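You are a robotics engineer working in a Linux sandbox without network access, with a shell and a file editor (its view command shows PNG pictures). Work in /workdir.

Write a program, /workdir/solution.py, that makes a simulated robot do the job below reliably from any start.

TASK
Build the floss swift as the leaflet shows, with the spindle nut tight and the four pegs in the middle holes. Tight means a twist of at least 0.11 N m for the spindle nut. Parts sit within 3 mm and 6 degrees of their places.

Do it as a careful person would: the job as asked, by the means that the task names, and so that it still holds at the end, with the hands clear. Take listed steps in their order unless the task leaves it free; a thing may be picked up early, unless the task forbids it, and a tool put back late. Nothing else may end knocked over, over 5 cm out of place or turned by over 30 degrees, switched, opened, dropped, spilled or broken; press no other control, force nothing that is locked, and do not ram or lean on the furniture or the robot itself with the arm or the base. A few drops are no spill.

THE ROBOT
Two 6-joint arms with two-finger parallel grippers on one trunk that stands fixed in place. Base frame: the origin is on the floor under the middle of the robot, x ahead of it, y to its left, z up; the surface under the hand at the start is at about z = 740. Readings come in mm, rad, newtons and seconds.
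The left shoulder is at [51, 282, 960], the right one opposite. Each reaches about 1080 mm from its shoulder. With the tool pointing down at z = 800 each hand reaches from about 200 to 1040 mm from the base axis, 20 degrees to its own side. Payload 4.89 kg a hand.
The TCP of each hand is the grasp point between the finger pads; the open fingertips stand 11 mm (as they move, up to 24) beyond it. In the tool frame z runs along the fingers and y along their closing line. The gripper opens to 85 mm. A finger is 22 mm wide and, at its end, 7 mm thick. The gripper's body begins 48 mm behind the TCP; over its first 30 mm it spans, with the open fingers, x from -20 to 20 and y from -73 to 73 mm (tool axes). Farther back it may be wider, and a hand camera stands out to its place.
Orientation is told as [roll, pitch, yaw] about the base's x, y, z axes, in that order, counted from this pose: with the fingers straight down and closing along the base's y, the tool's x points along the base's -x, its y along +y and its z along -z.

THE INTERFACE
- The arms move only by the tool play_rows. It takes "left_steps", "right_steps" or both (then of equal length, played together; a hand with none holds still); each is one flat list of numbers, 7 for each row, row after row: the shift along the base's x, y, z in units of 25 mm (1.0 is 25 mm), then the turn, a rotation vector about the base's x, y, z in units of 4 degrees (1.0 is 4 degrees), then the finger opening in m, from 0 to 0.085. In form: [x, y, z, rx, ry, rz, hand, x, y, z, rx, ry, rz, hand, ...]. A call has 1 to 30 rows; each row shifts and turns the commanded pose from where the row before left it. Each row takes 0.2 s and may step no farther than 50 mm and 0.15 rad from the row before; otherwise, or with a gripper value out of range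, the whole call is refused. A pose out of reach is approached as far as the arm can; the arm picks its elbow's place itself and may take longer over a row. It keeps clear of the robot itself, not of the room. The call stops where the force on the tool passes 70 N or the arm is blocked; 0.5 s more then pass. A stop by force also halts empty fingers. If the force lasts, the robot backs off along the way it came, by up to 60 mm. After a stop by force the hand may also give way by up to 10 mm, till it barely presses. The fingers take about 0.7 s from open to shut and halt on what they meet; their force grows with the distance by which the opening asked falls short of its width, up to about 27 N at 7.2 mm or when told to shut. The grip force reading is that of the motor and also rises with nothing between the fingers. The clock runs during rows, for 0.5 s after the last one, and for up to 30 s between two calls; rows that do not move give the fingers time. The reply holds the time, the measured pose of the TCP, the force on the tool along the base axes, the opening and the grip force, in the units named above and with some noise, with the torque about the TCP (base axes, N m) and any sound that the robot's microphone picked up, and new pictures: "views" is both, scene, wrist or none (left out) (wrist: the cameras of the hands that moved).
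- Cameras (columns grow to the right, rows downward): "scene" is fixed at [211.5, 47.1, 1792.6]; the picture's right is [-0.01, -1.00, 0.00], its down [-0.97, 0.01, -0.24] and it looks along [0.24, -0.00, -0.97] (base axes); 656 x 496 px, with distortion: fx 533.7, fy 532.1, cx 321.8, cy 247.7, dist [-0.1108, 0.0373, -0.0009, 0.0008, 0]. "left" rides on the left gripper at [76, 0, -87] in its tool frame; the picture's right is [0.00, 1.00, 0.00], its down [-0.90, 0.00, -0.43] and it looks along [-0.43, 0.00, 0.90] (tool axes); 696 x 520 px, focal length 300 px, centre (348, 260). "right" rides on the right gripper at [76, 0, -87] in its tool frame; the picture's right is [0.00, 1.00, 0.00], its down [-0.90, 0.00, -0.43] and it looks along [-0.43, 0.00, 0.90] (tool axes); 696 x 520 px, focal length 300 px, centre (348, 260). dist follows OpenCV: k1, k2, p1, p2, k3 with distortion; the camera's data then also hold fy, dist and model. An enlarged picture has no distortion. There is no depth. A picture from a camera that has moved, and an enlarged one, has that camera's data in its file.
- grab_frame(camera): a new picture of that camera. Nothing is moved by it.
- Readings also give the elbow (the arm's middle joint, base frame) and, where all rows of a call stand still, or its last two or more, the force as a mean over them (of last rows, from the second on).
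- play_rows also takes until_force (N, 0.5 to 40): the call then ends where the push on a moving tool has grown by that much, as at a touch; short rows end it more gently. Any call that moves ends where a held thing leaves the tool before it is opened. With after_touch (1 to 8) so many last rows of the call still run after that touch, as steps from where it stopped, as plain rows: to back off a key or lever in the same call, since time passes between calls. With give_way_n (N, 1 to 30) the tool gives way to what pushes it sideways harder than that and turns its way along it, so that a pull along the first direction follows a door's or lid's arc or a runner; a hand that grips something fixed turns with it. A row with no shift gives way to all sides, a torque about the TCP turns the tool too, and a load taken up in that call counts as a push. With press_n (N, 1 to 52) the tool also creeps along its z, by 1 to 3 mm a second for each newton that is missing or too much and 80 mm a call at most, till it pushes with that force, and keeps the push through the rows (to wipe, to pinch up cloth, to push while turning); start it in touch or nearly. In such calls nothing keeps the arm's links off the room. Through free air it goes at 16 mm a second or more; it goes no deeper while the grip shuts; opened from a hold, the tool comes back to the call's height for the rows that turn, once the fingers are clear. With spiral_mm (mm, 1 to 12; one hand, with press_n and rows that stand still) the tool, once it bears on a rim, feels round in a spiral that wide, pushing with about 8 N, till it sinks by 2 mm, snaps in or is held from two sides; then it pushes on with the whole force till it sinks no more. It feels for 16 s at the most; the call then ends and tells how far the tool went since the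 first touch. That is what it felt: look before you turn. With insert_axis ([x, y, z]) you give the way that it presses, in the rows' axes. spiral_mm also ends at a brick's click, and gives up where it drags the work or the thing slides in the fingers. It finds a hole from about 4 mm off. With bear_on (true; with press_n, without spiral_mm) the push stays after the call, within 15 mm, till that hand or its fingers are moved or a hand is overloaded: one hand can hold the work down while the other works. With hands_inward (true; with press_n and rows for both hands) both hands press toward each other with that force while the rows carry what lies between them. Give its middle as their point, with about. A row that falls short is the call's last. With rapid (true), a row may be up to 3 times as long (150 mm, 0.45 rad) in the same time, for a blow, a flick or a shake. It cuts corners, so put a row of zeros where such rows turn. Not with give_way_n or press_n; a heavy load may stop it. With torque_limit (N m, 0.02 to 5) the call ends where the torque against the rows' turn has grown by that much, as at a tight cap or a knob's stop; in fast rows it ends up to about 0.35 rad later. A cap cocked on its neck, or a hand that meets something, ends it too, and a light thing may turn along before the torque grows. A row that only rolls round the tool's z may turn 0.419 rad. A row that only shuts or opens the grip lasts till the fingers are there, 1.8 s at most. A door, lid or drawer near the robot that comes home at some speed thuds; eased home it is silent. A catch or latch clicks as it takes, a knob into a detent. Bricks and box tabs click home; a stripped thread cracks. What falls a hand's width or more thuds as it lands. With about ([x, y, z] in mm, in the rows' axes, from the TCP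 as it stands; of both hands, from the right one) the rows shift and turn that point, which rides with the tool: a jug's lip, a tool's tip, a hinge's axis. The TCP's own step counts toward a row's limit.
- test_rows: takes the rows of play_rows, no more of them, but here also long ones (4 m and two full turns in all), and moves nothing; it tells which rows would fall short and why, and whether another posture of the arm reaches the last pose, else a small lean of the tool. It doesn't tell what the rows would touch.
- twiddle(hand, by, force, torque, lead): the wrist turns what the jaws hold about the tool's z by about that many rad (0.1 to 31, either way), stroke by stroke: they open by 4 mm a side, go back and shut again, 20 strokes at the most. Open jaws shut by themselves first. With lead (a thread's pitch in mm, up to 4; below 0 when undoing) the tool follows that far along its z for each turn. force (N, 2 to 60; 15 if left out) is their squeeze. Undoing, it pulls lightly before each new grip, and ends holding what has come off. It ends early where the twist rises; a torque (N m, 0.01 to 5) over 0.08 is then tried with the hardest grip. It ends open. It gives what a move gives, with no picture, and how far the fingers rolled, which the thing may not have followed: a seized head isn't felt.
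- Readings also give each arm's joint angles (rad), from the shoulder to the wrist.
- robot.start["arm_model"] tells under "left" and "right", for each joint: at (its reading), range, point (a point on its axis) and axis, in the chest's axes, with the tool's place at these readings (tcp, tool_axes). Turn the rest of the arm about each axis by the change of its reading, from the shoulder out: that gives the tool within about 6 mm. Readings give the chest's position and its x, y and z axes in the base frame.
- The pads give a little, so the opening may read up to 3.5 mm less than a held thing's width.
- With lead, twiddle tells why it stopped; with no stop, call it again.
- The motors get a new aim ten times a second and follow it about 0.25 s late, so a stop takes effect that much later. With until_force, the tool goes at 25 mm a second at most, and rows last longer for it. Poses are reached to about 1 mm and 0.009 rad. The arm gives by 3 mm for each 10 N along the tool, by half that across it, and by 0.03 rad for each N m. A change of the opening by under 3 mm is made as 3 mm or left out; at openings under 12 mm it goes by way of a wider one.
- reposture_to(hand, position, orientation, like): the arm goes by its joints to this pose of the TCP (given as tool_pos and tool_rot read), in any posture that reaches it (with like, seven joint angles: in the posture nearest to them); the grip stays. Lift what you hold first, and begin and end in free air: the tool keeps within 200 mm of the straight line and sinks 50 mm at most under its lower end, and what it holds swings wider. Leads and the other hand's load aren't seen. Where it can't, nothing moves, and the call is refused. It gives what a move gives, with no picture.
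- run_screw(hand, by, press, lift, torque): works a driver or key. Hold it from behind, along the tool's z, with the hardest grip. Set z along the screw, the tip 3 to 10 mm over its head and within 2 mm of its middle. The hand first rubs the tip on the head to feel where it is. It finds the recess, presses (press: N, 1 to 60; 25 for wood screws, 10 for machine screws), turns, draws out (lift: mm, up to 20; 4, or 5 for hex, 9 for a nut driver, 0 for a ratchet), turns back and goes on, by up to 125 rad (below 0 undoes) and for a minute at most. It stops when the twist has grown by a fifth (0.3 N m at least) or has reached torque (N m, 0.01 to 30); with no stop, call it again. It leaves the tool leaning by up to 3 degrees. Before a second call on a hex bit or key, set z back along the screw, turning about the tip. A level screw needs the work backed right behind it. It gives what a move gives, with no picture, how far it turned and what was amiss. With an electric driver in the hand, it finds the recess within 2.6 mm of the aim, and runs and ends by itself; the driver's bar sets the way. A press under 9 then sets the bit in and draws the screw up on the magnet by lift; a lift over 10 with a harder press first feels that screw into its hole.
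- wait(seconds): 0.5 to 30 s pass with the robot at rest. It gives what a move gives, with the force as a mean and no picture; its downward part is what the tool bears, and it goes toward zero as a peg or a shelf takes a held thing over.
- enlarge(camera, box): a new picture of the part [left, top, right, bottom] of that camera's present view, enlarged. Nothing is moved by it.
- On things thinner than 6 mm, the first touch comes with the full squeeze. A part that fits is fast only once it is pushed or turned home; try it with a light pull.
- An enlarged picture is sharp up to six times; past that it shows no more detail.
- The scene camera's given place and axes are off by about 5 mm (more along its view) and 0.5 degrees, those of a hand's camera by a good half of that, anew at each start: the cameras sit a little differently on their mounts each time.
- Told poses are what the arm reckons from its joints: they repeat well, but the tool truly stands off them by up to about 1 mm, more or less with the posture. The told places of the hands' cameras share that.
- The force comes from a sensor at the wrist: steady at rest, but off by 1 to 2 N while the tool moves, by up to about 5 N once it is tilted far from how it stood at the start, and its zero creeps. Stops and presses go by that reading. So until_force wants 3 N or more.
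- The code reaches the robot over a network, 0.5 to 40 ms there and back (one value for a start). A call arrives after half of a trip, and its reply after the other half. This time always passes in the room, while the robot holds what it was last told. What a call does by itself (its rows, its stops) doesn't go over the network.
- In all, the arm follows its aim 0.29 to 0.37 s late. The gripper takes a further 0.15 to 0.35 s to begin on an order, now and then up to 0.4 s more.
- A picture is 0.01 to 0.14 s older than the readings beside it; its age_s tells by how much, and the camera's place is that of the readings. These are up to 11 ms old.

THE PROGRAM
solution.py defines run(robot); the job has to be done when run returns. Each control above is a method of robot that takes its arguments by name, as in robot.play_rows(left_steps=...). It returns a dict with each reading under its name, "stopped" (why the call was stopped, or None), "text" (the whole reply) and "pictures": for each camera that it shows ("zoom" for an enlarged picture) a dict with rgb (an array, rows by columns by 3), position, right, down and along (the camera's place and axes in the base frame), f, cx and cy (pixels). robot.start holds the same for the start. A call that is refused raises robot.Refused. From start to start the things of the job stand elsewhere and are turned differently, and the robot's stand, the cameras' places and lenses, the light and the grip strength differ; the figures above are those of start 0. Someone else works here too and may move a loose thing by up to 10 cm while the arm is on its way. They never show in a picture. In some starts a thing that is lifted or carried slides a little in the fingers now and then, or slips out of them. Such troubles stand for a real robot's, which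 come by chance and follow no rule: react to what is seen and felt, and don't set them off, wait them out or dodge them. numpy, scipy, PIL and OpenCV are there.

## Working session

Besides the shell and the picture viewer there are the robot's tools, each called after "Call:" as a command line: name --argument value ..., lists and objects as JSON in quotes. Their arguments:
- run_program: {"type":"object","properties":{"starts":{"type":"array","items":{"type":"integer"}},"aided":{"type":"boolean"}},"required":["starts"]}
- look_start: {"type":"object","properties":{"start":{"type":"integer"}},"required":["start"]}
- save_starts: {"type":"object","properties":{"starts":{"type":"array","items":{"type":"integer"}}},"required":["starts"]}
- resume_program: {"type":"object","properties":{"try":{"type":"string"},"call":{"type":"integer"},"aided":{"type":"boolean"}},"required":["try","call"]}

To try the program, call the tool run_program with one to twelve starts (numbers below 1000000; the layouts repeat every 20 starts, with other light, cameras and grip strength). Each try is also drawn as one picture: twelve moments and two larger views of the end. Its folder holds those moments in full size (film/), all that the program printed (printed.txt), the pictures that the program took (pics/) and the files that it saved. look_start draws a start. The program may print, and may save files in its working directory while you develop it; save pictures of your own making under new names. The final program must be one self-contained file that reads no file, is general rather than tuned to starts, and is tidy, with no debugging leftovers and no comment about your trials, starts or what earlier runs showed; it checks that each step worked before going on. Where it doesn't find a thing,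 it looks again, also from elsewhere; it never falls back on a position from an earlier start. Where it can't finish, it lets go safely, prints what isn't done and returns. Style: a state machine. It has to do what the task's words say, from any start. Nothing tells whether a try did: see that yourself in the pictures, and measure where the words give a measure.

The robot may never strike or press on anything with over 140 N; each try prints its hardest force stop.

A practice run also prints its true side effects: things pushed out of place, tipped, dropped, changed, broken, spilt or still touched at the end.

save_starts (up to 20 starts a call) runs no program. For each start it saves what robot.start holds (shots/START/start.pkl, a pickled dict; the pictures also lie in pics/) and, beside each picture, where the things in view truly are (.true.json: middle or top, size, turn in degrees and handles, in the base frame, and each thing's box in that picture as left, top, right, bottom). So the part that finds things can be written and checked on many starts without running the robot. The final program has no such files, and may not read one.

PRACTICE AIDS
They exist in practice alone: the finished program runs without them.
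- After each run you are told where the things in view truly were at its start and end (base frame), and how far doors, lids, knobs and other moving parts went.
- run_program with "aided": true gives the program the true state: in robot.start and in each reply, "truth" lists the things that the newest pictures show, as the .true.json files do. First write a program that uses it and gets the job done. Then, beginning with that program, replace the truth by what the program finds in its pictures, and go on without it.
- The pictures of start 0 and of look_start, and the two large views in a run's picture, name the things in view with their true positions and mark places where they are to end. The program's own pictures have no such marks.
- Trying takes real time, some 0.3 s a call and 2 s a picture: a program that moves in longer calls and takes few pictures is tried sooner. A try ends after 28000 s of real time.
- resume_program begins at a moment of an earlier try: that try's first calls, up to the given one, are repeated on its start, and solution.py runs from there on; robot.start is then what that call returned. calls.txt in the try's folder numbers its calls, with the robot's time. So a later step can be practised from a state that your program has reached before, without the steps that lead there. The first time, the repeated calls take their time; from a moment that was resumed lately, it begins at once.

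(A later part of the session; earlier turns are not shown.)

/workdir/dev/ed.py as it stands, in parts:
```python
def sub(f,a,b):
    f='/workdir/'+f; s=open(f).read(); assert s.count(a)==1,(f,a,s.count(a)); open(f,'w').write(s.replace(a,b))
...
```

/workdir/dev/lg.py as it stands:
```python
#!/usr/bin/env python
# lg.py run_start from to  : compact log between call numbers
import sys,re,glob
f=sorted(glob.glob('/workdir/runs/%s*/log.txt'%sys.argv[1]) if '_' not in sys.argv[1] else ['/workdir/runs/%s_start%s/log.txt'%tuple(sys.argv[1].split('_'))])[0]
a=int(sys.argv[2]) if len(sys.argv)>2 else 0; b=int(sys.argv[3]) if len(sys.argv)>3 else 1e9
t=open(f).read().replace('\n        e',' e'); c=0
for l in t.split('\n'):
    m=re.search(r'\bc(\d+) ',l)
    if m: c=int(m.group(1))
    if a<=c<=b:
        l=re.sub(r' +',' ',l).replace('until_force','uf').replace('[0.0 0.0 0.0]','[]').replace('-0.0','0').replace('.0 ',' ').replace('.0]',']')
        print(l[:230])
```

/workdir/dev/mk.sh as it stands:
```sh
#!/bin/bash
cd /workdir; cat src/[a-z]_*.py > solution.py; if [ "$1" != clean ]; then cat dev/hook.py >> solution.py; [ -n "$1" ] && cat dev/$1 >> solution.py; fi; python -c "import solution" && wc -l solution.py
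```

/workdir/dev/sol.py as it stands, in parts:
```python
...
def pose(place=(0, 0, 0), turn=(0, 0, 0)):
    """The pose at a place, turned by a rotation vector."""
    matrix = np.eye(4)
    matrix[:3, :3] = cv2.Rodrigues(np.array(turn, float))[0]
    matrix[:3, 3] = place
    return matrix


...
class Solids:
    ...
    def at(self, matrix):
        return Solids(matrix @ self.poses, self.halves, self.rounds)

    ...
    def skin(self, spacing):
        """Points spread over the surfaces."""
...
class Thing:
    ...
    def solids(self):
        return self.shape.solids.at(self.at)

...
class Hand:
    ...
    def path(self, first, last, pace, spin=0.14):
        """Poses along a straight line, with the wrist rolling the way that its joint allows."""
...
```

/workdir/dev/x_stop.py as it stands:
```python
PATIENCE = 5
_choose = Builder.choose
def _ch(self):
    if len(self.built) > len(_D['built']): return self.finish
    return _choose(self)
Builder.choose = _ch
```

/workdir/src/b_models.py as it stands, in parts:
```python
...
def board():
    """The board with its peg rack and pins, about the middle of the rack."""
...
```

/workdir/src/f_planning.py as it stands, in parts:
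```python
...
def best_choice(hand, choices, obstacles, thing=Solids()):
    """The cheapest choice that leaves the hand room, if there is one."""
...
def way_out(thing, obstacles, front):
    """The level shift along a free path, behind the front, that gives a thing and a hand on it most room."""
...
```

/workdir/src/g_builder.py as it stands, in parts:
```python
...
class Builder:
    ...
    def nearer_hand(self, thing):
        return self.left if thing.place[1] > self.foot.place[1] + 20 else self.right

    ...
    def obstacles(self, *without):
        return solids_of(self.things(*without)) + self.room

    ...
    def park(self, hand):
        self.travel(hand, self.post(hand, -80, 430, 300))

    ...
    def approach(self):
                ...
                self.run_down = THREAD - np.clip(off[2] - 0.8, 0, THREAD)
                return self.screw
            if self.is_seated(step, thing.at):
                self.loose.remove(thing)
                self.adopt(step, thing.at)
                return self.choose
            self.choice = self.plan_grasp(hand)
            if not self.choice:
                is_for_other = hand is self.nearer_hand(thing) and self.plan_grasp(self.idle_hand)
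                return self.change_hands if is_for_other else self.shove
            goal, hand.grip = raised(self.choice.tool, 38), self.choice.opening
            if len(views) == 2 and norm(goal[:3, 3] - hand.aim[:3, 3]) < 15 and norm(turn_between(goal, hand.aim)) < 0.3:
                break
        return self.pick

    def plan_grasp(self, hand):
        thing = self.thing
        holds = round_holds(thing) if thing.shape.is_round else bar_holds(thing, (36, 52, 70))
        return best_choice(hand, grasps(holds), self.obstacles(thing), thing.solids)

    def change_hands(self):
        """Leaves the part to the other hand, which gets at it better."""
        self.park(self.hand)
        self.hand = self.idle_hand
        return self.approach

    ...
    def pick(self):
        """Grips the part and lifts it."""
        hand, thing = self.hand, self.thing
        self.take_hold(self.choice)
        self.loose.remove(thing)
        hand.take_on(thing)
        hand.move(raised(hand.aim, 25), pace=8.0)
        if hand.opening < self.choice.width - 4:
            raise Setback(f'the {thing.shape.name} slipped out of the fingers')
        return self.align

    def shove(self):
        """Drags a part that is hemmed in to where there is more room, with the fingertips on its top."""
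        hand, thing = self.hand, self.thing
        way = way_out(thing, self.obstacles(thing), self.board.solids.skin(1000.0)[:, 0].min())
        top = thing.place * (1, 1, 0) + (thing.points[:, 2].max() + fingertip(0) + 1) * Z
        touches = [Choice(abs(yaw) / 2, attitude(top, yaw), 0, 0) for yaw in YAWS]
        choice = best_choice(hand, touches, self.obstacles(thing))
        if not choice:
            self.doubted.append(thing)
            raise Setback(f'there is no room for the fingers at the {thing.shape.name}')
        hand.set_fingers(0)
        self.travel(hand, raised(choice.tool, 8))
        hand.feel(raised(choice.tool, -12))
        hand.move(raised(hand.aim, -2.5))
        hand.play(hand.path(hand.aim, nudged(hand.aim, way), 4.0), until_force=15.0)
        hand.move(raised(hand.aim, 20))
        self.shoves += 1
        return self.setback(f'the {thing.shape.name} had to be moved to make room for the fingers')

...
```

```bash
cd /workdir; dev/lg.py 045_226 | cut -c1-200 | head -90
```

```text
SURVEY (cross foot) c64 t0 wall 1
 c65 t128.8 r n5 [509.1 -271.3 1019.5] [0 0.1 0] F [0.4 0.1 -0.2] Tz 02 o 85.1 g 0.1 e [0 -0.2 -0.5] [0 0.1 0]
 c66 t130.6 l n6 [509.2 167.8 1021.9] [0.1 -0.1 0.1] F [-0.2 -0.4 0.4] Tz 0.00 o 85.1 g 0.1 e [0.1 -1.1 1.9] [0.1 -0.1 0.1]
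 m1 spindle foot v [67, 68] merit 0.78 seen 574 [549.3 -48.1 757.6] tilt [0 0] up yaw 90.2 d [-0.4 2.8 -0.3] err [-0.7 -0.1 -0.4] 0.48s
 search v [67, 68] 11 5.3s cross foo[504 -182 758]179 arm[552 280 757]179 arm[552 215 757]0 hub[501 -386 765]0 washer[540 -325 759]4 washer[620 -325 759]2 spindle n[414 -442 752]41 peg[455 -245 794]0 
CHOOSE (cross foot) c68 t131 wall 11
 c69 t138.4 l n6 [464.7 378 1041.7] [-0.1 -0.2 0.1] F [-0.8 -0.6 0.6] Tz 0.00 o 85.1 g 0.1 e [0.6 -0.9 1.7] [-0.1 -0.2 0.1]
APPROACH (cross foot) c69 t138 wall 16
 c70 t140.5 r n7 [541.7 -134.5 816.1] [0 0.2 2.6] F [0.1 -0.1 -0.2] Tz 01 o 62 g 0 e [-0.3 0.3 -0.7] [0 0.2 -0.2]
 m2 cross foot v [71] merit 0.79 seen 106 [504.7 -182.1 757.1] tilt [0 0] dn yaw 2.8 d [0.5 -0.5 -0.6] err [-0.3 -0.1 -0.9] 0.07s
 choice None 0.19s
 choice None 0.30s
SHOVE (cross foot) c71 t140 wall 19
 choice ('cost 0 room 5.0', '[504.7 -182.1 791.2]', 'yaw 0 pitch 0 open 0') 0.03s
 c73 t143.9 r n1 [541.8 -134.7 816.1] [0 0.1 2.6] F [0.2 0 -0.3] Tz 01 o 0 g 19.9 e [-0.2 0.1 -0.7] [0 0.1 -0.2]
 c74 t146.2 r n8 [504.8 -182.3 798.4] [0.2 -0.1 0.2] F [-0.1 0.2 0.7] Tz 0.01 o 0 g 20.2 e [0.1 -0.2 -0.8] [0.2 -0.1 0.2]
 c75 t147.8 r n7 [505.1 -182.1 790.9] [0.2 -0.1 0.1] F [0.2 -0.2 -0.2] Tz 01 o 0 g 20 uf STOP row 5 
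 c76 t148.9 r n2 [505.1 -182.1 790.7] [0.2 -0.1 0.1] F [-1 -0.7 5.3] Tz 0.00 o 0 g 24.5 e [0 0 2.3] []
 c77 t152.5 r n15 [447.9 -197.3 790.7] [0.2 -0.1 0.1] F [3.2 1.1 7] Tz 01 o 0 g 23.8 uf e [0.8 0.3 2.3] [0 0 0]
 c78 t153.5 r n2 [446.6 -197.9 808.1] [0.1 0.1 0.1] F [0.2 0 -0.4] Tz 01 o 0 g 19.7 e [-0.5 -0.3 -0.3] [-0.1 0.2 0]
SETBACK the cross foot had to be moved to make room for the fingers
RECOVER (cross foot) c78 t154 wall 44
 c80 t155.8 r n1 [446.6 -197.8 808.1] [0.1 0.1 0.2] F [0.4 0.1 -0.5] Tz 02 o 12.9 g 0.1 e [-0.5 -0.2 -0.3] [-0.1 0.2 0.1]
 c81 t158.1 r n8 [446.7 -197.6 918.9] [0.1 0.1 0.2] F [0.6 0.2 0] Tz 02 o 12.9 g 0.2 e [0.1 0.2 -0.1] []
SURVEY (cross foot) c81 t158 wall 47
 c82 t159.7 r n5 [508.3 -271.1 1019.7] [0 -0.3 0.2] F [0 0.2 -0.2] Tz 02 o 85.1 g 0 e [-0.8 0 -0.3] [0 -0.3 0.2]
 c83 t161.6 l n6 [509.5 168 1021.7] [0.1 -0.1 0.1] F [0 -0.6 0.5] Tz 0.02 o 85.1 g 0.1 e [0.4 -0.9 1.7] [0.1 -0.1 0.1]
 m3 spindle foot v [84, 85] merit 0.79 seen 490 [549.3 -48.2 757.3] tilt [0 0] up yaw 90.2 d [-0.1 -0.1 -0.4] err [-0.7 -0.2 -0.7] 0.43s
 search v [84, 85] 11 5.2s cross foo[446 -197 758]179 arm[552 281 757]179 arm[552 216 757]0 hub[501 -386 765]0 washer[540 -325 759]3 washer[620 -325 760]2 spindle n[413 -441 747]1 peg[515 -245 791]0 p
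CHOOSE (cross foot) c85 t162 wall 57
 c86 t169.1 l n6 [464.2 378.2 1041.8] [-0.1 -0.2 0.1] F [-0.2 -0.7 0.4] Tz 0.00 o 85.1 g 0.1 e [0.1 -0.7 1.8] [-0.1 -0.2 0.1]
APPROACH (cross foot) c86 t169 wall 61
 c87 t171.2 r n7 [483.2 -149.9 816.1] [-0.3 0 2.7] F [-0.2 -0.1 0.4] Tz 01 o 62 g 0.1 e [-1 0.6 -0.6] [-0.3 0 0]
 m4 cross foot v [88] merit 0.75 seen 99 [447.3 -197.8 757.1] tilt [0.1 0] dn yaw 2.8 d [1 -0.5 -0.5] err [0.3 -0.8 -0.9] 0.06s
 choice None 0.10s
 test left hand would fall short: row 7, 8 (row 7: the arm would meet the other arm; short by 48 mm and 0.227 rad; no clear posture reaches the last pose from here; it does with the tool turned by [0.
 test left hand would fall short: row 7, 8 (row 7: the arm would meet the other arm; short by 48 mm and 0.227 rad; no clear posture reaches the last pose from here; it does with the tool turned by [0.
 test left hand would fall short: row 8, 9 (row 8: the arm would meet the other arm; short by 63 mm and 0.297 rad; no clear posture reaches the last pose from here; it does with the tool turned by [0.
 test left hand would fall short: row 7, 8 (row 7: the arm would meet the other arm; short by 43 mm and 0.209 rad; no clear posture reaches the last pose from here; it does with the tool turned by [0.
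 test left hand would fall short: row 7, 8 (row 7: the arm would meet the other arm; short by 48 mm and 0.227 rad; no clear posture reaches the last pose from here; it does with the tool turned by [0.
 test left hand would fall short: row 7, 8 (row 7: the arm would meet the other arm; short by 48 mm and 0.227 rad; no clear posture reaches the last pose from here; it does with the tool turned by [0.
 test left hand would fall short: row 8, 9 (row 8: the arm would meet the other arm; short by 62 mm and 0.297 rad; no clear posture reaches the last pose from here; it does with the tool turned by [0.
 test left hand would fall short: row 7, 8 (row 7: the arm would meet the other arm; short by 43 mm and 0.209 rad; no clear posture reaches the last pose from here; it does with the tool turned by [0.
 test left hand would fall short: row 7, 8 (row 7: the arm would meet the other arm; short by 47 mm and 0.227 rad; no clear posture reaches the last pose from here; it does with the tool turned by [0.
 test left hand would fall short: row 8, 9 (row 8: the arm would meet the other arm; short by 53 mm and 0.262 rad; no clear posture reaches the last pose from here; it does with the tool turned by [0.
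 test left hand would fall short: row 7, 8 (row 7: the arm would meet the other arm; short by 47 mm and 0.227 rad; no clear posture reaches the last pose from here; it does with the tool turned by [0.
 test left hand would fall short: row 8, 9 (row 8: the arm would meet the other arm; short by 62 mm and 0.297 rad; no clear posture reaches the last pose from here; it does with the tool turned by [0.
 test left hand would fall short: row 7, 8 (row 7: the arm would meet the other arm; short by 43 mm and 0.209 rad; no clear posture reaches the last pose from here; it does with the tool turned by [0.
 test left hand would fall short: row 8, 9 (row 8: the arm would meet the other arm; short by 53 mm and 0.262 rad; no clear posture reaches the last pose from here; it does with the tool turned by [0.
 test left hand would fall short: row 8, 9 (row 8: the arm would meet the other arm; short by 58 mm and 0.279 rad; no clear posture reaches the last pose from here; it does with the tool turned by [0.
 test left hand would fall short: row 7, 8 (row 7: the arm would meet the other arm; short by 39 mm and 0.175 rad; no clear posture reaches the last pose from here; it does with the tool turned by [0.
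 test left hand would fall short: row 7, 8 (row 7: the arm would meet the other arm; short by 43 mm and 0.209 rad; no clear posture reaches the last pose from here; it does with the tool turned by [0.
 test left hand would fall short: row 7, 8 (row 7: the arm would meet the other arm; short by 43 mm and 0.209 rad; no clear posture reaches the last pose from here; it does with the tool turned by [0.
 test left hand would fall short: row 8, 9 (row 8: the arm would meet the other arm; short by 58 mm and 0.279 rad; no clear posture reaches the last pose from here; it does with the tool turned by [0.
 test left hand would fall short: row 7, 8 (row 7: the arm would meet the other arm; short by 39 mm and 0.175 rad; no clear posture reaches the last pose from here; it does with the tool turned by [0.
 test left hand would fall short: row 7, 8 (row 7: the arm would meet the other arm; short by 43 mm and 0.209 rad; no clear posture reaches the last pose from here; it does with the tool turned by [0.
 test left hand would fall short: row 8, 9 (row 8: the arm would meet the other arm; short by 49 mm and 0.244 rad; no clear posture reaches the last pose from here; it does with the tool turned by [0.
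 test left hand would fall short: row 7, 8 (row 7: the arm would meet the other arm; short by 43 mm and 0.209 rad; no clear posture reaches the last pose from here; it does with the tool turned by [0.
 test left hand would fall short: row 8, 9 (row 8: the arm would meet the other arm; short by 58 mm and 0.279 rad; no clear posture reaches the last pose from here; it does with the tool turned by [0.
 test left hand would fall short: row 7, 8 (row 7: the arm would meet the other arm; short by 39 mm and 0.175 rad; no clear posture reaches the last pose from here; it does with the tool turned by [0.
 test left hand would fall short: row 8, 9 (row 8: the arm would meet the other arm; short by 49 mm and 0.244 rad; no clear posture reaches the last pose from here; it does with the tool turned by [0.
 test left hand would fall short: row 8, 9 (row 8: the arm would meet the other arm; short by 56 mm and 0.262 rad; no clear posture reaches the last pose from here; it does with the tool turned by [0.
 test left hand would fall short: row 7, 8 (row 7: the arm would meet the other arm; short by 36 mm and 0.157 rad; no clear posture reaches the last pose from here; it does with the tool turned by [0.
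 test left hand would fall short: row 8, 9 (row 8: the arm would meet the other arm; short by 49 mm and 0.244 rad; no clear posture reaches the last pose from here; it does with the tool turned by [0.
 test left hand would fall short: row 8, 9 (row 8: the arm would meet the other arm; short by 49 mm and 0.244 rad; no clear posture reaches the last pose from here; it does with the tool turned by [0.
 test left hand would fall short: row 8, 9 (row 8: the arm would meet the other arm; short by 54 mm and 0.262 rad; no clear posture reaches the last pose from here; it does with the tool turned by [0.
 test left hand would fall short: row 7, 8 (row 7: the arm would meet the other arm; short by 35 mm and 0.157 rad; no clear posture reaches the last pose from here; it does with the tool turned by [0.
 test left hand would fall short: row 8, 9 (row 8: the arm would meet the other arm; short by 49 mm and 0.244 rad; no clear posture reaches the last pose from here; it does with the tool turned by [0.
 test left hand would fall short: row 8, 9 (row 8: the arm would meet the other arm; short by 49 mm and 0.244 rad; no clear posture reaches the last pose from here; it does with the tool turned by [0.
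 test left hand would fall short: row 8, 9 (row 8: the arm would meet the other arm; short by 54 mm and 0.262 rad; no clear posture reaches the last pose from here; it does with the tool turned by [0.
 test left hand would fall short: row 7, 8 (row 7: the arm would meet the other arm; short by 34 mm and 0.157 rad; no clear posture reaches the last pose from here; it does with the tool turned by [0.
 choice None 0.52s
SHOVE (cross foot) c124 t171 wall 69
 choice ('cost 0 room 5.0', '[447.3 -197.8 791.3]', 'yaw 0 pitch 0 open 0') 0.01s
 c126 t175.5 r n1 [483.3 -150 816.2] [-0.2 0 2.7] F [0.1 0.2 -0.2] Tz 01 o 0 g 25.5 e [-0.9 0.5 -0.5] [-0.2 0 0]
 c127 t177.2 r n5 [446.6 -197.4 798.9] [-0.2 0 0] F [0 0 0.5] Tz 0.00 o 0 g 25.3 e [-0.7 0.4 -0.4] [-0.2 0 0]
 c128 t178.8 r n7 [446.4 -197.4 790.9] [-0.2 0.1 0] F [-0.3 0 -0.2] Tz 01 o 0 g 25.2 uf STOP row 5 
 c129 t179.8 r n2 [446.3 -197.4 790.8] [-0.2 0 0] F [-1.9 -0.8 5.2] Tz 01 o 0 g 25 e [-0.1 0 2.4] [0 -0.1 0]
 c130 t181.6 r n6 [428.2 -197.5 790.6] [-0.2 -0.2 0] F [3.6 -0.1 7.4] Tz 01 o 0 g 24.6 uf e [1.8 -0.1 2.2] [0 -0.3 0]
 c131 t182.7 r n2 [427 -197.7 808.1] [-0.2 0.1 0] F [0.2 0 -0.5] Tz 03 o 0 g 25.3 e [0.6 -0.3 -0.3] [-0.1 0.1 0]
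SETBACK the cross foot had to be moved to make room for the fingers
RECOVER (cross foot) c131 t183 wall 87
 c133 t185.1 r n1 [427 -197.7 808.1] [-0.2 0.1 0] F [0.2 -0.2 -0.4] Tz 03 o 12.9 g 0 e [0.6 -0.3 -0.3] [-0.1 0.1 0]
 c134 t187.4 r n8 [426.9 -197.7 919.4] [-0.2 0.1 0] F [0.1 -0.2 0] Tz 03 o 12.9 g 0.1 e [-0.1 0 0.3] []
SURVEY (cross foot) c134 t187 wall 90
 c135 t189 r n5 [509 -270.9 1020.4] [0.2 -0.2 0.1] F [-0.1 0.1 -0.3] Tz 03 o 85.1 g 0.1 e [-0.1 0.2 0.4] [0.2 -0.2 0.1]
 c136 t190.9 l n6 [509.7 167.6 1021.3] [0.1 -0.1 0.1] F [-0.2 -0.5 -0.1] Tz 0.01 o 85.1 g 0 e [0.6 -1.3 1.3] [0.1 -0.1 0.1]
 m5 spindle foot v [137, 138] merit 0.80 seen 575 [549.1 -48.1 757.6] tilt [0 0] up yaw 90.3 d [-0.2 0.1 0.3] err [-0.9 -0.1 -0.4] 0.47s
 search v [137, 138] 11 5.3s cross foo[427 -197 758]179 arm[552 280 757]179 arm[552 215 757]0 hub[500 -386 765]0 washer[539 -325 762]16 washer[620 -325 759]3 spindle n[413 -441 747]1 peg[514 -245 791]
CHOOSE (cross foot) c138 t191 wall 99
```

View /workdir/runs/045_start226/film.png

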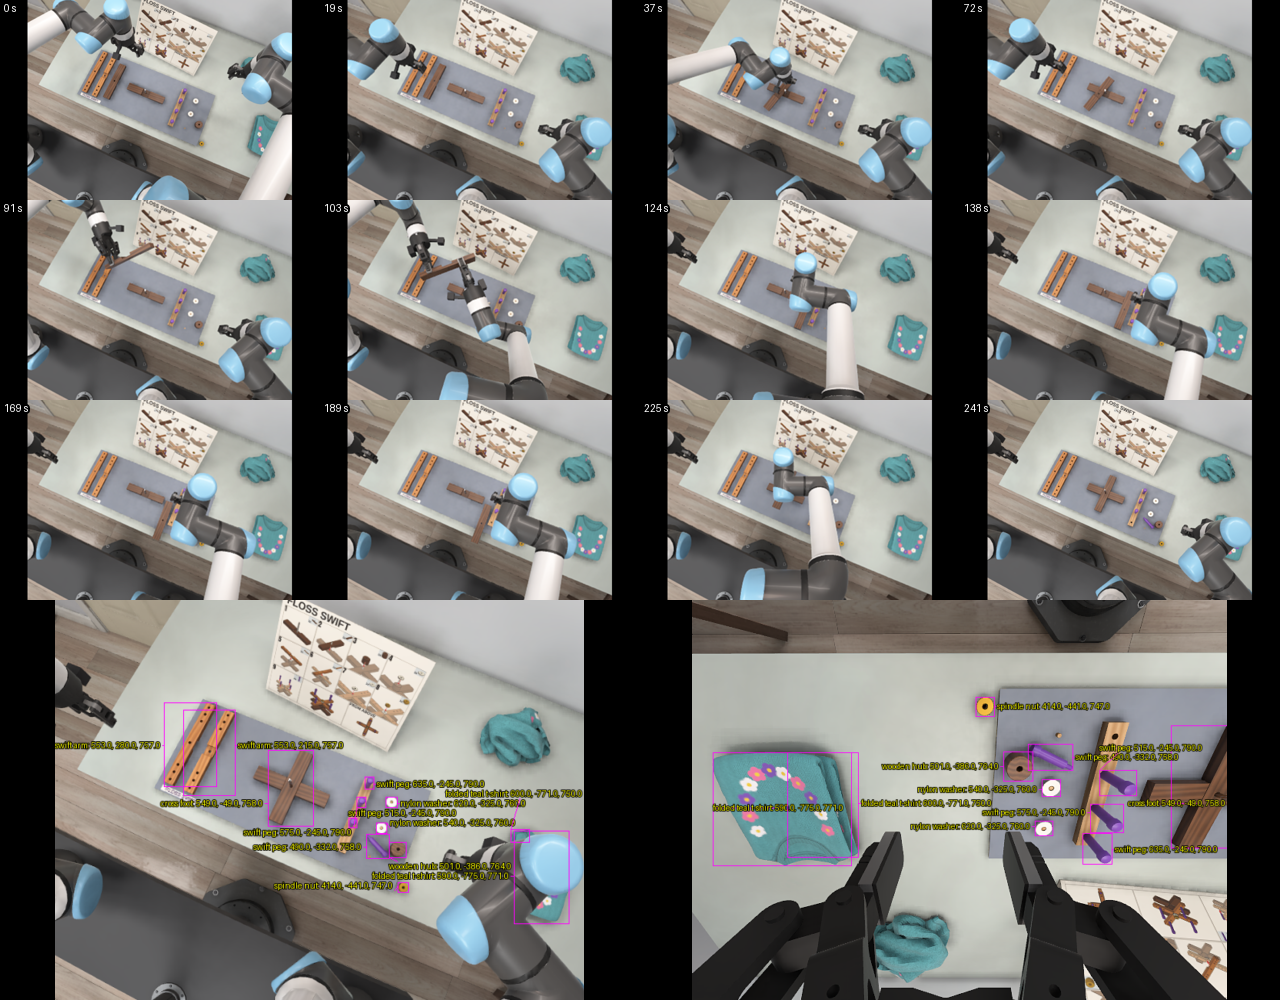

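```bash
cd /workdir; cat > dev/t.py <<'E'
import sys; sys.path.insert(0,'dev')
from ed import *
g='src/g_builder.py'
sub(g,"""                is_for_other = hand is self.nearer_hand(thing) and self.plan_grasp(self.idle_hand)
                return self.change_hands if is_for_other else self.shove
""","""                return self.change_hands if hand is self.nearer_hand(thing) else self.shove
""")
sub(g,"""        \"\"\"Leaves the part to the other hand, which gets at it better.\"\"\"
        self.park(self.hand)
""","""        \"\"\"Leaves the part to the other hand, if that can get at it.\"\"\"
        self.park(self.hand)
        if not self.plan_grasp(self.idle_hand):
            return self.shove
""")
sub(g,"""        hand, thing = self.hand, self.thing
        way = way_out(thing, self.obstacles(thing), self.board.solids.skin(1000.0)[:, 0].min())
""","""        hand, thing, obstacles = self.hand, self.thing, self.obstacles(self.thing)
        way = way_out(thing, obstacles, self.board.solids.skin(1000.0)[:, 0].min())
""")
sub(g,"""        choice = best_choice(hand, touches, self.obstacles(thing))
""","""        passed = sum((obstacles.at(pose(-share * way)) for share in (0.25, 0.5, 0.75, 1)), obstacles)
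        choice = best_choice(hand, touches, passed)
""")
E
python dev/t.py && dev/res.py 044_226 62 x_stop.py survey
```

```text
1904 solution.py
/workdir/runs/044_start226/s062_survey.pkl
```

Call:
resume_program --try "runs/044_start226" --call 62 --aided true

```text
start 226: the program ran to its end; ended at 224 s after 54 calls; force stops 0; side effects: none; picture: runs/046_start226/film.png
truly, at the start (base frame, mm): cross foot middle [545.0, 145.0, 758.0], turned 0.0 degrees; wooden hub middle [501.0, -386.0, 764.0], turned -48.0 degrees; nylon washer middle [540.0, -325.0, 760.0], turned -90.0 degrees; nylon washer middle [620.0, -325.0, 760.0], turned -90.0 degrees; swift arm middle [553.0, 215.0, 757.0], turned 0.0 degrees; swift arm middle [553.0, 280.0, 757.0], turned 0.0 degrees; swift peg middle [455.0, -245.0, 790.0], turned -90.0 degrees; swift peg middle [515.0, -245.0, 790.0], turned -90.0 degrees; swift peg middle [575.0, -245.0, 790.0], turned -90.0 degrees; swift peg middle [635.0, -245.0, 790.0], turned -90.0 degrees; spindle nut middle [414.0, -441.0, 747.0], turned 166.0 degrees; spindle foot middle [550.0, -50.0, 791.0], turned -90.0 degrees; floss swift board middle [545.0, -50.0, 752.0], turned -90.0 degrees; swift leaflet middle [881.0, -63.0, 873.0], turned -96.0 degrees
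truly, at the end (base frame, mm): cross foot middle [550.0, -48.0, 758.0], turned 0.0 degrees; wooden hub middle [501.0, -386.0, 764.0], turned -48.0 degrees; nylon washer middle [540.0, -325.0, 760.0], turned -90.0 degrees; nylon washer middle [620.0, -325.0, 760.0], turned -90.0 degrees; swift arm middle [553.0, 215.0, 757.0], turned 0.0 degrees; swift arm middle [553.0, 280.0, 757.0], turned 0.0 degrees; swift peg middle [455.0, -245.0, 790.0], turned -82.0 degrees; swift peg middle [515.0, -245.0, 790.0], turned -90.0 degrees; swift peg middle [575.0, -245.0, 790.0], turned -90.0 degrees; swift peg middle [635.0, -245.0, 790.0], turned -90.0 degrees; spindle nut middle [414.0, -441.0, 747.0], turned 166.0 degrees; folded teal t-shirt middle [590.0, -775.0, 771.0], turned -89.0 degrees; folded teal t-shirt middle [600.0, -771.0, 750.0], turned -91.0 degrees
cross foot: the cross foot had to be moved to make room for the fingers
The floss swift is built.
```

```bash
cd /workdir; dev/lg.py 046_226 | cut -c1-200 | grep -v '^ c[0-9]' | head -50
```

```text
SURVEY (cross foot) c64 t0 wall 1
 m1 spindle foot v [67, 68] merit 0.79 seen 575 [549.3 -48.2 757.5] tilt [0 0] up yaw 90.2 d [-0.4 2.7 -0.4] err [-0.7 -0.2 -0.5] 0.51s
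 search v [67, 68] 11 5.8s cross foo[504 -182 758]179 arm[552 280 757]179 arm[552 215 757]0 hub[501 -386 764]0 washer[540 -325 759]3 washer[620 -325 760]3 spindle n[412 -440 750]23 peg[455 -245 794]0 
CHOOSE (cross foot) c68 t131 wall 10
APPROACH (cross foot) c69 t139 wall 14
 m2 cross foot v [71] merit 0.78 seen 92 [504.8 -182.3 757.1] tilt [0.2 0.1] dn yaw 2.8 d [0.7 -0.5 -0.6] err [-0.2 -0.3 -0.9] 0.06s
 choice None 0.16s
CHANGE_HANDS (cross foot) c71 t141 wall 16
 choice None 0.26s
SHOVE (cross foot) c72 t144 wall 19
 choice ('cost 0.5 room 5.0', '[504.8 -182.3 791.3]', 'yaw -59 pitch 0 open 0') 0.21s
SETBACK the cross foot had to be moved to make room for the fingers
RECOVER (cross foot) c80 t158 wall 41
SURVEY (cross foot) c83 t162 wall 44
 m3 spindle foot v [86, 87] merit 0.81 seen 490 [549.1 -48.3 757.3] tilt [0 0] up yaw 90.2 d [-0.2 -0.1 -0.2] err [-0.9 -0.3 -0.7] 0.46s
 search v [86, 87] 11 5.7s cross foo[446 -197 758]179 arm[552 280 757]179 arm[552 215 757]0 hub[501 -387 764]0 washer[540 -325 762]15 washer[623 -326 756]10 spindle n[414 -441 747]1 peg[455 -245 795]0
CHOOSE (cross foot) c87 t167 wall 54
APPROACH (cross foot) c88 t175 wall 58
 m4 cross foot v [90] merit 0.75 seen 99 [447.2 -197.6 757.1] tilt [0.2 0.1] dn yaw 2.8 d [0.7 -0.2 -0.6] err [0.2 -0.6 -0.9] 0.07s
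 choice None 0.15s
CHANGE_HANDS (cross foot) c90 t177 wall 60
 choice ('cost 1.6 room 5.0', '[411.3 -199.4 773.2]', 'yaw -177 pitch 0 open 62') 0.06s
APPROACH (cross foot) c92 t180 wall 63
 m5 cross foot v [94] merit 0.84 seen 107 [446.9 -197.3 757.1] tilt [-0.9 0] dn yaw 2.7 d [-0.3 0.3 -0.1] err [-0.1 -0.3 -0.9] 0.06s
 choice ('cost 1.6 room 5.0', '[410.9 -198.7 773.1]', 'yaw -177 pitch 0 open 62') 0.06s
 m6 cross foot v [94, 97] merit 0.85 seen 195 [446.7 -197.4 757.4] tilt [-0.4 0] dn yaw 2.8 d [-0.1 -0.1 0.3] err [-0.3 -0.4 -0.6] 0.13s
 choice ('cost 1.6 room 5.0', '[410.8 -199 773.4]', 'yaw -177 pitch 0 open 62') 0.07s
PICK (cross foot) c98 t191 wall 71
ALIGN (cross foot) c102 t198 wall 82
 choice ('cost 1.6 room 5.0', '[585.4 -48.4 774.9]', 'yaw 0 pitch 0 open 52') 0.02s
 m7 cross foot v [106] merit 0.75 seen 53 [549.3 -85.8 854.3] tilt [-0.3 0.2] dn yaw 179.8 d [0.3 -0.1 0.3] err [0.3 0.2 0.3] 0.07s
 m8 spindle foot v [106, 107] merit 0.78 seen 382 [549.6 -48.2 757.8] tilt [0 0] up yaw 90.3 d [0.6 0.1 0.5] err [-0.4 -0.2 -0.2] 0.20s
 choice ('cost 0 room 5.0', '[585.6 -48.2 775.2]', 'yaw 0 pitch 0 open 52') 0.02s
THREAD (cross foot) c111 t211 wall 100
RELEASE (cross foot) c112 t217 wall 108
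 m9 cross foot v [115] merit 0.83 seen 76 [548.9 -48.6 758] tilt [0.3 0.1] dn yaw -179.8 d [-0.8 -0.4 0.2] err [-1.1 -0.6 0] 0.03s
FINISH (hub) c115 t220 wall 111
END t224 wall 114
```

```bash
cd /workdir; dev/res.py 044_229 545 x_stop.py survey
```

```text
1904 solution.py
/workdir/runs/044_start229/s545_survey.pkl
```

Call:
resume_program --try "runs/044_start229" --call 545 --aided true

```text
start 229: the program ran to its end; ended at 1225 s after 35 calls; force stops 0; side effects: swift foot was dropped, not set down; swift arm1 was dropped, not set down; picture: runs/047_start229/film.png
truly, at the start (base frame, mm): cross foot middle [445.0, 245.0, 758.0], turned 0.0 degrees; wooden hub middle [594.0, -231.0, 764.0], turned -92.0 degrees; nylon washer middle [440.0, -225.0, 760.0], turned -90.0 degrees; nylon washer middle [520.0, -225.0, 760.0], turned -90.0 degrees; swift arm middle [453.0, 315.0, 757.0], turned 0.0 degrees; swift arm middle [453.0, 380.0, 757.0], turned 0.0 degrees; swift peg middle [355.0, -145.0, 790.0], turned -90.0 degrees; swift peg middle [415.0, -145.0, 790.0], turned -90.0 degrees; swift peg middle [475.0, -145.0, 790.0], turned -90.0 degrees; swift peg middle [535.0, -145.0, 790.0], turned -90.0 degrees; spindle nut middle [373.0, -296.0, 756.0], turned 141.0 degrees; swift leaflet middle [765.0, 89.0, 873.0], turned -98.0 degrees; teal t-shirt middle [865.0, -506.0, 768.0], its own corners (two of the hem, then the upper outer ends) [[802.0, -488.0, 742.0], [831.0, -575.0, 742.0], [861.0, -602.0, 741.0], [821.0, -424.0, 741.0]], the middle of its top edge [965.0, -527.0, 742.0], 20% lying open; spindle foot middle [450.0, 50.0, 791.0], turned -90.0 degrees; floss swift board middle [445.0, 50.0, 752.0], turned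 -90.0 degrees
truly, at the end (base frame, mm): cross foot middle [447.0, 46.0, 758.0], turned -2.0 degrees; wooden hub middle [447.0, 46.0, 782.0], turned -93.0 degrees; nylon washer middle [447.0, 46.0, 799.0], turned -93.0 degrees; nylon washer middle [520.0, -225.0, 760.0], turned -90.0 degrees; swift arm middle [447.0, 46.0, 810.0], turned 79.0 degrees; swift arm middle [447.0, 46.0, 810.0], turned 169.0 degrees; swift peg middle [355.0, -145.0, 790.0], turned -90.0 degrees; swift peg middle [414.0, -184.0, 766.0], turned 128.0 degrees; swift peg middle [467.0, -233.0, 758.0], turned -176.0 degrees; swift peg middle [536.0, -145.0, 790.0], turned -91.0 degrees; spindle nut middle [373.0, -296.0, 756.0], turned 141.0 degrees; folded teal t-shirt middle [490.0, -675.0, 771.0], turned -89.0 degrees; folded teal t-shirt middle [500.0, -671.0, 750.0], turned -91.0 degrees
The floss swift is built.
```

```bash
cd /workdir; dev/lg.py 047_229 | cut -c1-200 | grep -v '^ c[0-9]' | head -50; dev/res.py 044_230 481 x_stop.py survey
```

```text
SURVEY (upper arm) c547 t0 wall 1
 m1 arm v [550, 551] merit 0.75 seen 609 [447.3 46.1 811.8] tilt [7.8 -1.5] up yaw 79.3 d [-2.1 -8.8 4.8] err [0.3 0.1 -0.2] 2.36s
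 m2 feet v [550, 551] merit 0.62 seen 438 [447.4 45.3 757.1] tilt [0 0] up yaw 88.5 d [0.1 -0.8 2.1] err [0.4 -0.7 -0.9] 0.28s
 search v [550, 551] 7 34.2s arm[434 -13 786]65 washer[517 -223 766]0 spindle n[373 -296 755]0 peg[415 -183 767]93 peg[355 -144 795]0 peg[539 -144 789]2 peg[461 -231 761]90
CHOOSE (upper arm) c551 t1149 wall 42
APPROACH (upper arm) c552 t1181 wall 60
 m3 arm v [554] merit 0.13 seen 134 [437.9 -19.1 793.8] tilt [-62.2 1.2] up yaw 1.9 d [3.9 -5.7 7.4] err [17.9 2.9 -17.2] 0.08s
 search v [555] 1 12.3s arm[420 -21 811]155
 choice ('cost 0.5 room 5.0', '[445.2 -29.3 842]', 'yaw -10 pitch -23 open 52') 0.02s
 m4 arm v [555, 558] merit 0.91 seen 260 [420.3 -21.5 811.4] tilt [3.3 -24.5] dn yaw 167.9 d [0.2 -0.2 -0.1] err [0.3 0.5 0.4] 0.14s
 choice ('cost 0.5 room 5.0', '[445.2 -29.5 842]', 'yaw -10 pitch -23 open 52') 0.01s
PICK (upper arm) c559 t1197 wall 85
ALIGN (upper arm) c563 t1205 wall 97
 choice ('cost 0.3 room 5.0', '[482.7 38.6 830.2]', 'yaw -10 pitch 0 open 43') 0.03s
 m5 arm v [566] merit 0.77 seen 50 [468.6 13.6 851.6] tilt [-0.2 -0.2] dn yaw 169.1 d [0.2 0.1 -0.1] err [0.6 -0.4 -0.4] 0.07s
 m6 arm v [566, 567] merit 0.96 seen 377 [447.6 46.6 810.2] tilt [0.1 0.1] up yaw 79 d [0.2 1.3 1.1] err [0.6 -0.4 0.2] 0.39s
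 choice ('cost 0.1 room 5.0', '[482.8 39.8 828.5]', 'yaw -10 pitch 0 open 43') 0.02s
THREAD (upper arm) c575 t1216 wall 112
RELEASE (upper arm) c576 t1220 wall 117
 m7 arm v [579] merit 0.90 seen 139 [447.4 46.7 810.2] tilt [0.2 0] dn yaw 169.3 d [-0.2 0.1 -0.1] err [0.4 0.7 0.2] 0.06s
FINISH (upper washer) c579 t1222 wall 120
END t1225 wall 122

1904 solution.py
/workdir/runs/044_start230/s481_survey.pkl
```

Call:
resume_program --try "runs/044_start230" --call 481 --aided true

```text
start 230: the program ran to its end; ended at 1087 s after 54 calls; force stops 0; side effects: swift arm1 was dropped, not set down; swift arm2 was dropped, not set down; picture: runs/048_start230/film.png
truly, at the start (base frame, mm): cross foot middle [495.0, 195.0, 758.0], turned 0.0 degrees; wooden hub middle [392.0, -345.0, 764.0], turned 55.0 degrees; nylon washer middle [490.0, -275.0, 760.0], turned -90.0 degrees; nylon washer middle [570.0, -275.0, 760.0], turned -90.0 degrees; swift arm middle [503.0, 265.0, 757.0], turned 0.0 degrees; swift arm middle [503.0, 330.0, 757.0], turned 0.0 degrees; swift peg middle [405.0, -195.0, 790.0], turned -90.0 degrees; swift peg middle [465.0, -195.0, 790.0], turned -90.0 degrees; swift peg middle [525.0, -195.0, 790.0], turned -90.0 degrees; swift peg middle [585.0, -195.0, 790.0], turned -90.0 degrees; spindle nut middle [444.0, -278.0, 756.0], turned -139.0 degrees; spindle foot middle [500.0, 0.0, 791.0], turned -90.0 degrees; floss swift board middle [495.0, 0.0, 752.0], turned -90.0 degrees; swift leaflet middle [816.0, -56.0, 873.0], turned -94.0 degrees; teal t-shirt middle [915.0, -556.0, 768.0], its own corners (two of the hem, then the upper outer ends) [[852.0, -538.0, 742.0], [881.0, -625.0, 742.0], [911.0, -652.0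, 741.0], [871.0, -474.0, 741.0]], the middle of its top edge [1015.0, -577.0, 742.0], 20% lying open; folded teal t-shirt middle [540.0, -725.0, 771.0], turned -89.0 degrees
truly, at the end (base frame, mm): cross foot middle [500.0, 0.0, 758.0], turned 0.0 degrees; wooden hub middle [501.0, 0.0, 782.0], turned 55.0 degrees; nylon washer middle [501.0, 0.0, 799.0], turned -96.0 degrees; nylon washer middle [569.0, -275.0, 760.0], turned -88.0 degrees; swift arm middle [501.0, 0.0, 810.0], turned 79.0 degrees; swift arm middle [501.0, 1.0, 810.0], turned 169.0 degrees; swift peg middle [405.0, -195.0, 790.0], turned -90.0 degrees; swift peg middle [465.0, -195.0, 790.0], turned -90.0 degrees; swift peg middle [525.0, -195.0, 790.0], turned -90.0 degrees; swift peg middle [585.0, -195.0, 790.0], turned -90.0 degrees; spindle nut middle [444.0, -278.0, 756.0], turned -139.0 degrees; folded teal t-shirt middle [540.0, -725.0, 771.0], turned -89.0 degrees; folded teal t-shirt middle [550.0, -721.0, 750.0], turned -91.0 degrees
upper arm: the arm is not where it was expected
upper arm: the arm is not where it was expected
The floss swift is built.
```

```bash
cd /workdir; dev/lg.py 048_230 | cut -c1-200 | grep -v '^ c[0-9]' | head -50; ls runs/044_start228/s48*
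```

```text
SURVEY (upper arm) c483 t0 wall 1
 m1 arm v [486, 487] merit 0.66 seen 590 [501.3 -0.9 811.5] tilt [8.3 -1.5] up yaw 80 d [1.6 -1.3 0.6] err [0.3 0.1 -0.5] 2.57s
 m2 feet v [486, 487] merit 0.70 seen 599 [501.2 -0.4 757.9] tilt [0 0] up yaw 89.7 d [-0.1 0.5 -0.9] err [1.2 -0.4 -0.1] 0.27s
 search v [486, 487] 7 16.6s arm[461 -123 792]128 washer[573 -276 757]13 spindle n[445 -279 755]1 peg[406 -195 790]0 peg[466 -195 792]0 peg[586 -195 792]2 peg[526 -195 792]0
CHOOSE (upper arm) c487 t935 wall 25
APPROACH (upper arm) c488 t956 wall 37
 m3 arm v [490] merit 0.21 seen 112 [451.3 -133.4 799.2] tilt [47.9 -27.9] dn yaw 142.9 d [-9.7 -10.4 7.4] err [-14.7 -6.4 -3.8] 0.09s
 search v [491] 1 9.1s arm[492 -126 806]106
 choice ('cost 3.7 room 3.0', '[527.1 -139.2 802.7]', 'yaw -23 pitch 21 open 38') 0.11s
 m4 arm v [491, 494] merit 0.46 seen 414 [486 -123.3 806] tilt [69 -24.8] dn yaw 154.1 d [-5.8 2.3 0.5] err [22 3.7 4] 0.20s
 search v [495] 1 9.9s
SETBACK the arm is not where it was expected
RECOVER (upper arm) c495 t970 wall 67
SURVEY (upper arm) c497 t984 wall 74
 m5 arm v [500, 501] merit 0.61 seen 599 [501.3 -1.1 811.4] tilt [8.6 -1.5] up yaw 79.8 d [0.1 -0.7 1.5] err [0.3 -0.1 -0.6] 2.46s
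 m6 feet v [500, 501] merit 0.65 seen 597 [500.8 -0.6 757.8] tilt [0 0] up yaw 89.7 d [-0.4 0.5 -0.1] err [0.8 -0.6 -0.2] 0.33s
 search v [500, 501] 7 16.3s arm[502 -133 775]73 washer[573 -276 757]14 spindle n[445 -279 755]1 peg[406 -195 794]0 peg[466 -196 790]0 peg[588 -196 790]1 peg[526 -196 791]0
CHOOSE (upper arm) c501 t988 wall 97
APPROACH (upper arm) c502 t1009 wall 108
 m7 arm v [504] merit 0.17 seen 141 [509.1 -136.4 787.8] tilt [-75.5 14.2] dn yaw 171.6 d [6.7 -3 12.6] err [42.1 -2.4 -18.2] 0.11s
 search v [505] 1 10.2s
SETBACK the arm is not where it was expected
RECOVER (upper arm) c505 t1011 wall 122
SURVEY (upper arm) c507 t1024 wall 148
 m8 arm v [510, 511] merit 0.60 seen 600 [500.6 -1.1 811.9] tilt [8.9 -1.4] up yaw 78.2 d [-0.2 -0.5 2.1] err [-0.4 -0.1 -0.1] 2.53s
 m9 feet v [510, 511] merit 0.67 seen 595 [500 -0.4 758] tilt [0 0] up yaw 89.7 d [-0.5 0.7 0.2] err [0 -0.4 0] 0.32s
 search v [510, 511] 7 18.3s arm[473 -136 778]78 washer[569 -275 763]10 spindle n[445 -279 755]1 peg[586 -196 791]0 peg[466 -195 792]0 peg[526 -195 791]0 peg[406 -195 794]0
CHOOSE (upper arm) c511 t1028 wall 173
APPROACH (upper arm) c512 t1051 wall 184
 m10 arm v [514] merit 0.15 seen 121 [476.1 -147.2 780.3] tilt [-80.1 -8.7] dn yaw 7.8 d [3.1 -10.9 1.9] err [12.1 -13.2 -20.7] 0.11s
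 search v [515] 1 8.9s arm[465 -134 801]159
 choice ('cost 0.4 room 5.0', '[493.4 -135.8 829.1]', 'yaw 4 pitch -18 open 52') 0.03s
 m11 arm v [515, 518] merit 0.93 seen 239 [464.8 -134.2 801.4] tilt [11.4 -17.5] dn yaw -176.7 d [0.1 0.1 0.5] err [0.8 -0.2 0.4] 0.18s
 choice ('cost 0.4 room 5.0', '[493.6 -135.8 829.5]', 'yaw 4 pitch -18 open 52') 0.03s
PICK (upper arm) c519 t1065 wall 202
ALIGN (upper arm) c523 t1072 wall 211
 choice ('cost 0.3 room 5.0', '[534.9 -7.5 831.2]', 'yaw -11 pitch 0 open 43') 0.03s
 m12 arm v [526] merit 0.77 seen 50 [520.5 -32.8 852.5] tilt [0 0.6] dn yaw 168.9 d [-0.3 0 -0.3] err [0.5 0.2 -0.5] 0.08s
 m13 arm v [526, 527] merit 0.91 seen 340 [501.5 0.2 810.1] tilt [-0.2 0.2] up yaw 78.4 d [1.5 0.6 0.2] err [0.5 0.2 0.1] 0.40s
 choice ('cost 0.1 room 5.0', '[536.6 -6.9 829.9]', 'yaw -11 pitch 0 open 43') 0.02s
THREAD (upper arm) c530 t1078 wall 221
RELEASE (upper arm) c531 t1081 wall 227
 m14 arm v [534] merit 0.89 seen 133 [501.5 0.5 810.4] tilt [-0.2 -0.1] dn yaw 168.6 d [0 0.3 0.3] err [0.5 -0.5 0.4] 0.06s
FINISH (upper washer) c534 t1084 wall 231
END t1087 wall 232

runs/044_start228/s481_align.pkl
runs/044_start228/s484_recover.pkl
runs/044_start228/s486_survey.pkl
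```

```bash
cd /workdir; ls runs | tail -5; dev/res.py 044_228 486 x_stop.py survey
```

```text
044_start231
045_start226
046_start226
047_start229
048_start230
1904 solution.py
/workdir/runs/044_start228/s486_survey.pkl
```

Call:
resume_program --try "runs/044_start228" --call 486 --aided true

```text
start 228: the program ran to its end; ended at 979 s after 77 calls; force stops 0; side effects: none; picture: runs/049_start228/film.png
truly, at the start (base frame, mm): cross foot middle [545.0, 245.0, 758.0], turned 0.0 degrees; wooden hub middle [556.0, -309.0, 764.0], turned -90.0 degrees; nylon washer middle [540.0, -225.0, 760.0], turned -90.0 degrees; nylon washer middle [620.0, -225.0, 760.0], turned -90.0 degrees; swift arm middle [553.0, 315.0, 757.0], turned 0.0 degrees; swift arm middle [553.0, 380.0, 757.0], turned 0.0 degrees; swift peg middle [455.0, -145.0, 790.0], turned -90.0 degrees; swift peg middle [515.0, -145.0, 790.0], turned -90.0 degrees; swift peg middle [575.0, -145.0, 790.0], turned -90.0 degrees; swift peg middle [635.0, -145.0, 790.0], turned -90.0 degrees; spindle nut middle [452.0, -328.0, 751.0], turned -46.0 degrees; swift leaflet middle [866.0, 179.0, 873.0], turned -102.0 degrees; spindle foot middle [550.0, 50.0, 791.0], turned -90.0 degrees; floss swift board middle [545.0, 50.0, 752.0], turned -90.0 degrees
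truly, at the end (base frame, mm): cross foot middle [548.0, 46.0, 758.0], turned 0.0 degrees; wooden hub middle [548.0, 46.0, 782.0], turned -90.0 degrees; nylon washer middle [620.0, -225.0, 760.0], turned -90.0 degrees; swift arm middle [548.0, 46.0, 810.0], turned -85.0 degrees; swift arm middle [548.0, 47.0, 810.0], turned 5.0 degrees; swift peg middle [455.0, -145.0, 790.0], turned -92.0 degrees; swift peg middle [515.0, -145.0, 790.0], turned -90.0 degrees; swift peg middle [575.0, -145.0, 790.0], turned -90.0 degrees; swift peg middle [635.0, -145.0, 790.0], turned -90.0 degrees; spindle nut middle [452.0, -328.0, 751.0], turned -47.0 degrees; folded teal t-shirt middle [590.0, -675.0, 771.0], turned -89.0 degrees; folded teal t-shirt middle [600.0, -671.0, 750.0], turned -91.0 degrees
upper arm: the arm sat badly in the fingers and was put down
The floss swift is built.
```

```bash
cd /workdir; d=$(ls -d runs/*_start228 | tail -1); echo $d; n=$(basename $d | cut -c1-3); dev/lg.py ${n}_228 | cut -c1-200 | grep -v '^ c[0-9]' | head -60
```

```text
runs/049_start228
SURVEY (upper arm) c488 t0 wall 1
 m1 arm v [491, 492] merit 0.82 seen 593 [547.4 49.8 810.2] tilt [0 0.1] up yaw 95 d [-0.5 5 -0.3] err [-0.6 -0.2 0.2] 2.42s
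 m2 feet v [491, 492] merit 0.74 seen 575 [547.6 49.6 758.2] tilt [0 0.1] up yaw 89.5 d [0.2 -0.2 -0.3] err [-0.4 -0.4 0.2] 0.27s
 search v [491, 492] 6 2.1s peg[642 -162 772]88
CHOOSE (upper arm) c492 t860 wall 13
ALIGN (upper arm) c493 t867 wall 18
 choice ('cost 0.1 room 5.0', '[583.8 52.6 829.4]', 'yaw 4 pitch 0 open 43') 0.02s
 m3 arm v [496] merit 0.54 seen 55 [553.6 73.9 835] tilt [1.6 -17.9] dn yaw -173.5 d [8.9 -0.4 -17.8] err [23.6 2.9 8] 0.06s
 m4 arm v [496, 497] merit 0.83 seen 431 [548.2 49.5 809.8] tilt [-0.1 0.3] up yaw 95.1 d [0.6 -0.1 -0.5] err [0.2 -0.5 -0.2] 0.31s
 choice ('cost -0.4 room 5.0', '[585.3 52.8 836.6]', 'yaw 3 pitch 18 open 43') 0.01s
THREAD (upper arm) c500 t874 wall 29
SET_DOWN (upper arm) c517 t896 wall 58
 choice ('cost 0.7 room 5.0', '[446.3 -320.2 795.5]', 'yaw -90 pitch 24 open 43') 0.33s
SETBACK the arm sat badly in the fingers and was put down
RECOVER (upper arm) c522 t908 wall 77
SURVEY (upper arm) c523 t909 wall 77
 m5 arm v [526, 527] merit 0.82 seen 595 [547.3 46.5 810.1] tilt [0 0.2] up yaw 95.2 d [-0.9 -3 -0.2] err [-0.7 0.5 0.1] 2.34s
 m6 feet v [526, 527] merit 0.75 seen 575 [547.5 46.3 758.1] tilt [0 0.1] up yaw 89.8 d [0.2 -0.2 -0.1] err [-0.5 0.3 0.1] 0.32s
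 search v [526, 527] 7 13.4s arm[425 -260 763]151 washer[621 -225 757]19 peg[455 -145 794]0 peg[635 -145 791]1 peg[575 -145 791]1 peg[515 -145 792]0
CHOOSE (upper arm) c527 t915 wall 98
APPROACH (upper arm) c528 t933 wall 107
 m7 arm v [530] merit 0.89 seen 125 [425.3 -260.3 763.3] tilt [2.3 -28.7] dn yaw 94 d [0.2 0.1 0] err [0.3 -0.3 0.3] 0.06s
 choice ('cost 4.3 room 5.0', '[410.7 -225.3 785.4]', 'yaw 93 pitch 0 open 52') 0.05s
 m8 arm v [530, 534] merit 0.89 seen 320 [425.1 -260.5 762.9] tilt [2 -28.3] dn yaw 94 d [-0.1 -0.2 -0.3] err [0.1 -0.5 -0.1] 0.15s
 choice ('cost 4.3 room 5.0', '[410.8 -225.4 785]', 'yaw 93 pitch 0 open 52') 0.04s
PICK (upper arm) c536 t942 wall 115
ALIGN (upper arm) c540 t950 wall 122
 choice ('cost 0.9 room 5.0', '[584.2 49.9 836.7]', 'yaw 5 pitch 0 open 43') 0.02s
 m9 arm v [543] merit 0.75 seen 50 [546.2 73.6 852.3] tilt [0.1 -0.3] dn yaw 5.5 d [0.1 0 0.2] err [0.2 -0.4 -0.7] 0.07s
 m10 arm v [543, 544] merit 0.84 seen 427 [548.2 46.5 810] tilt [-0.1 0.2] up yaw 95.1 d [0.7 0.1 -0.1] err [0.2 0.5 0] 0.39s
 choice ('cost 0.1 room 5.0', '[584.8 49.9 836.4]', 'yaw 5 pitch 0 open 43') 0.02s
THREAD (upper arm) c558 t970 wall 144
RELEASE (upper arm) c559 t973 wall 148
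 m11 arm v [562] merit 0.88 seen 136 [548 46.4 809.9] tilt [-0.1 0.4] dn yaw -174.8 d [-0.2 0 -0.1] err [0 0.4 -0.1] 0.05s
FINISH (upper washer) c562 t976 wall 151
END t979 wall 153
```

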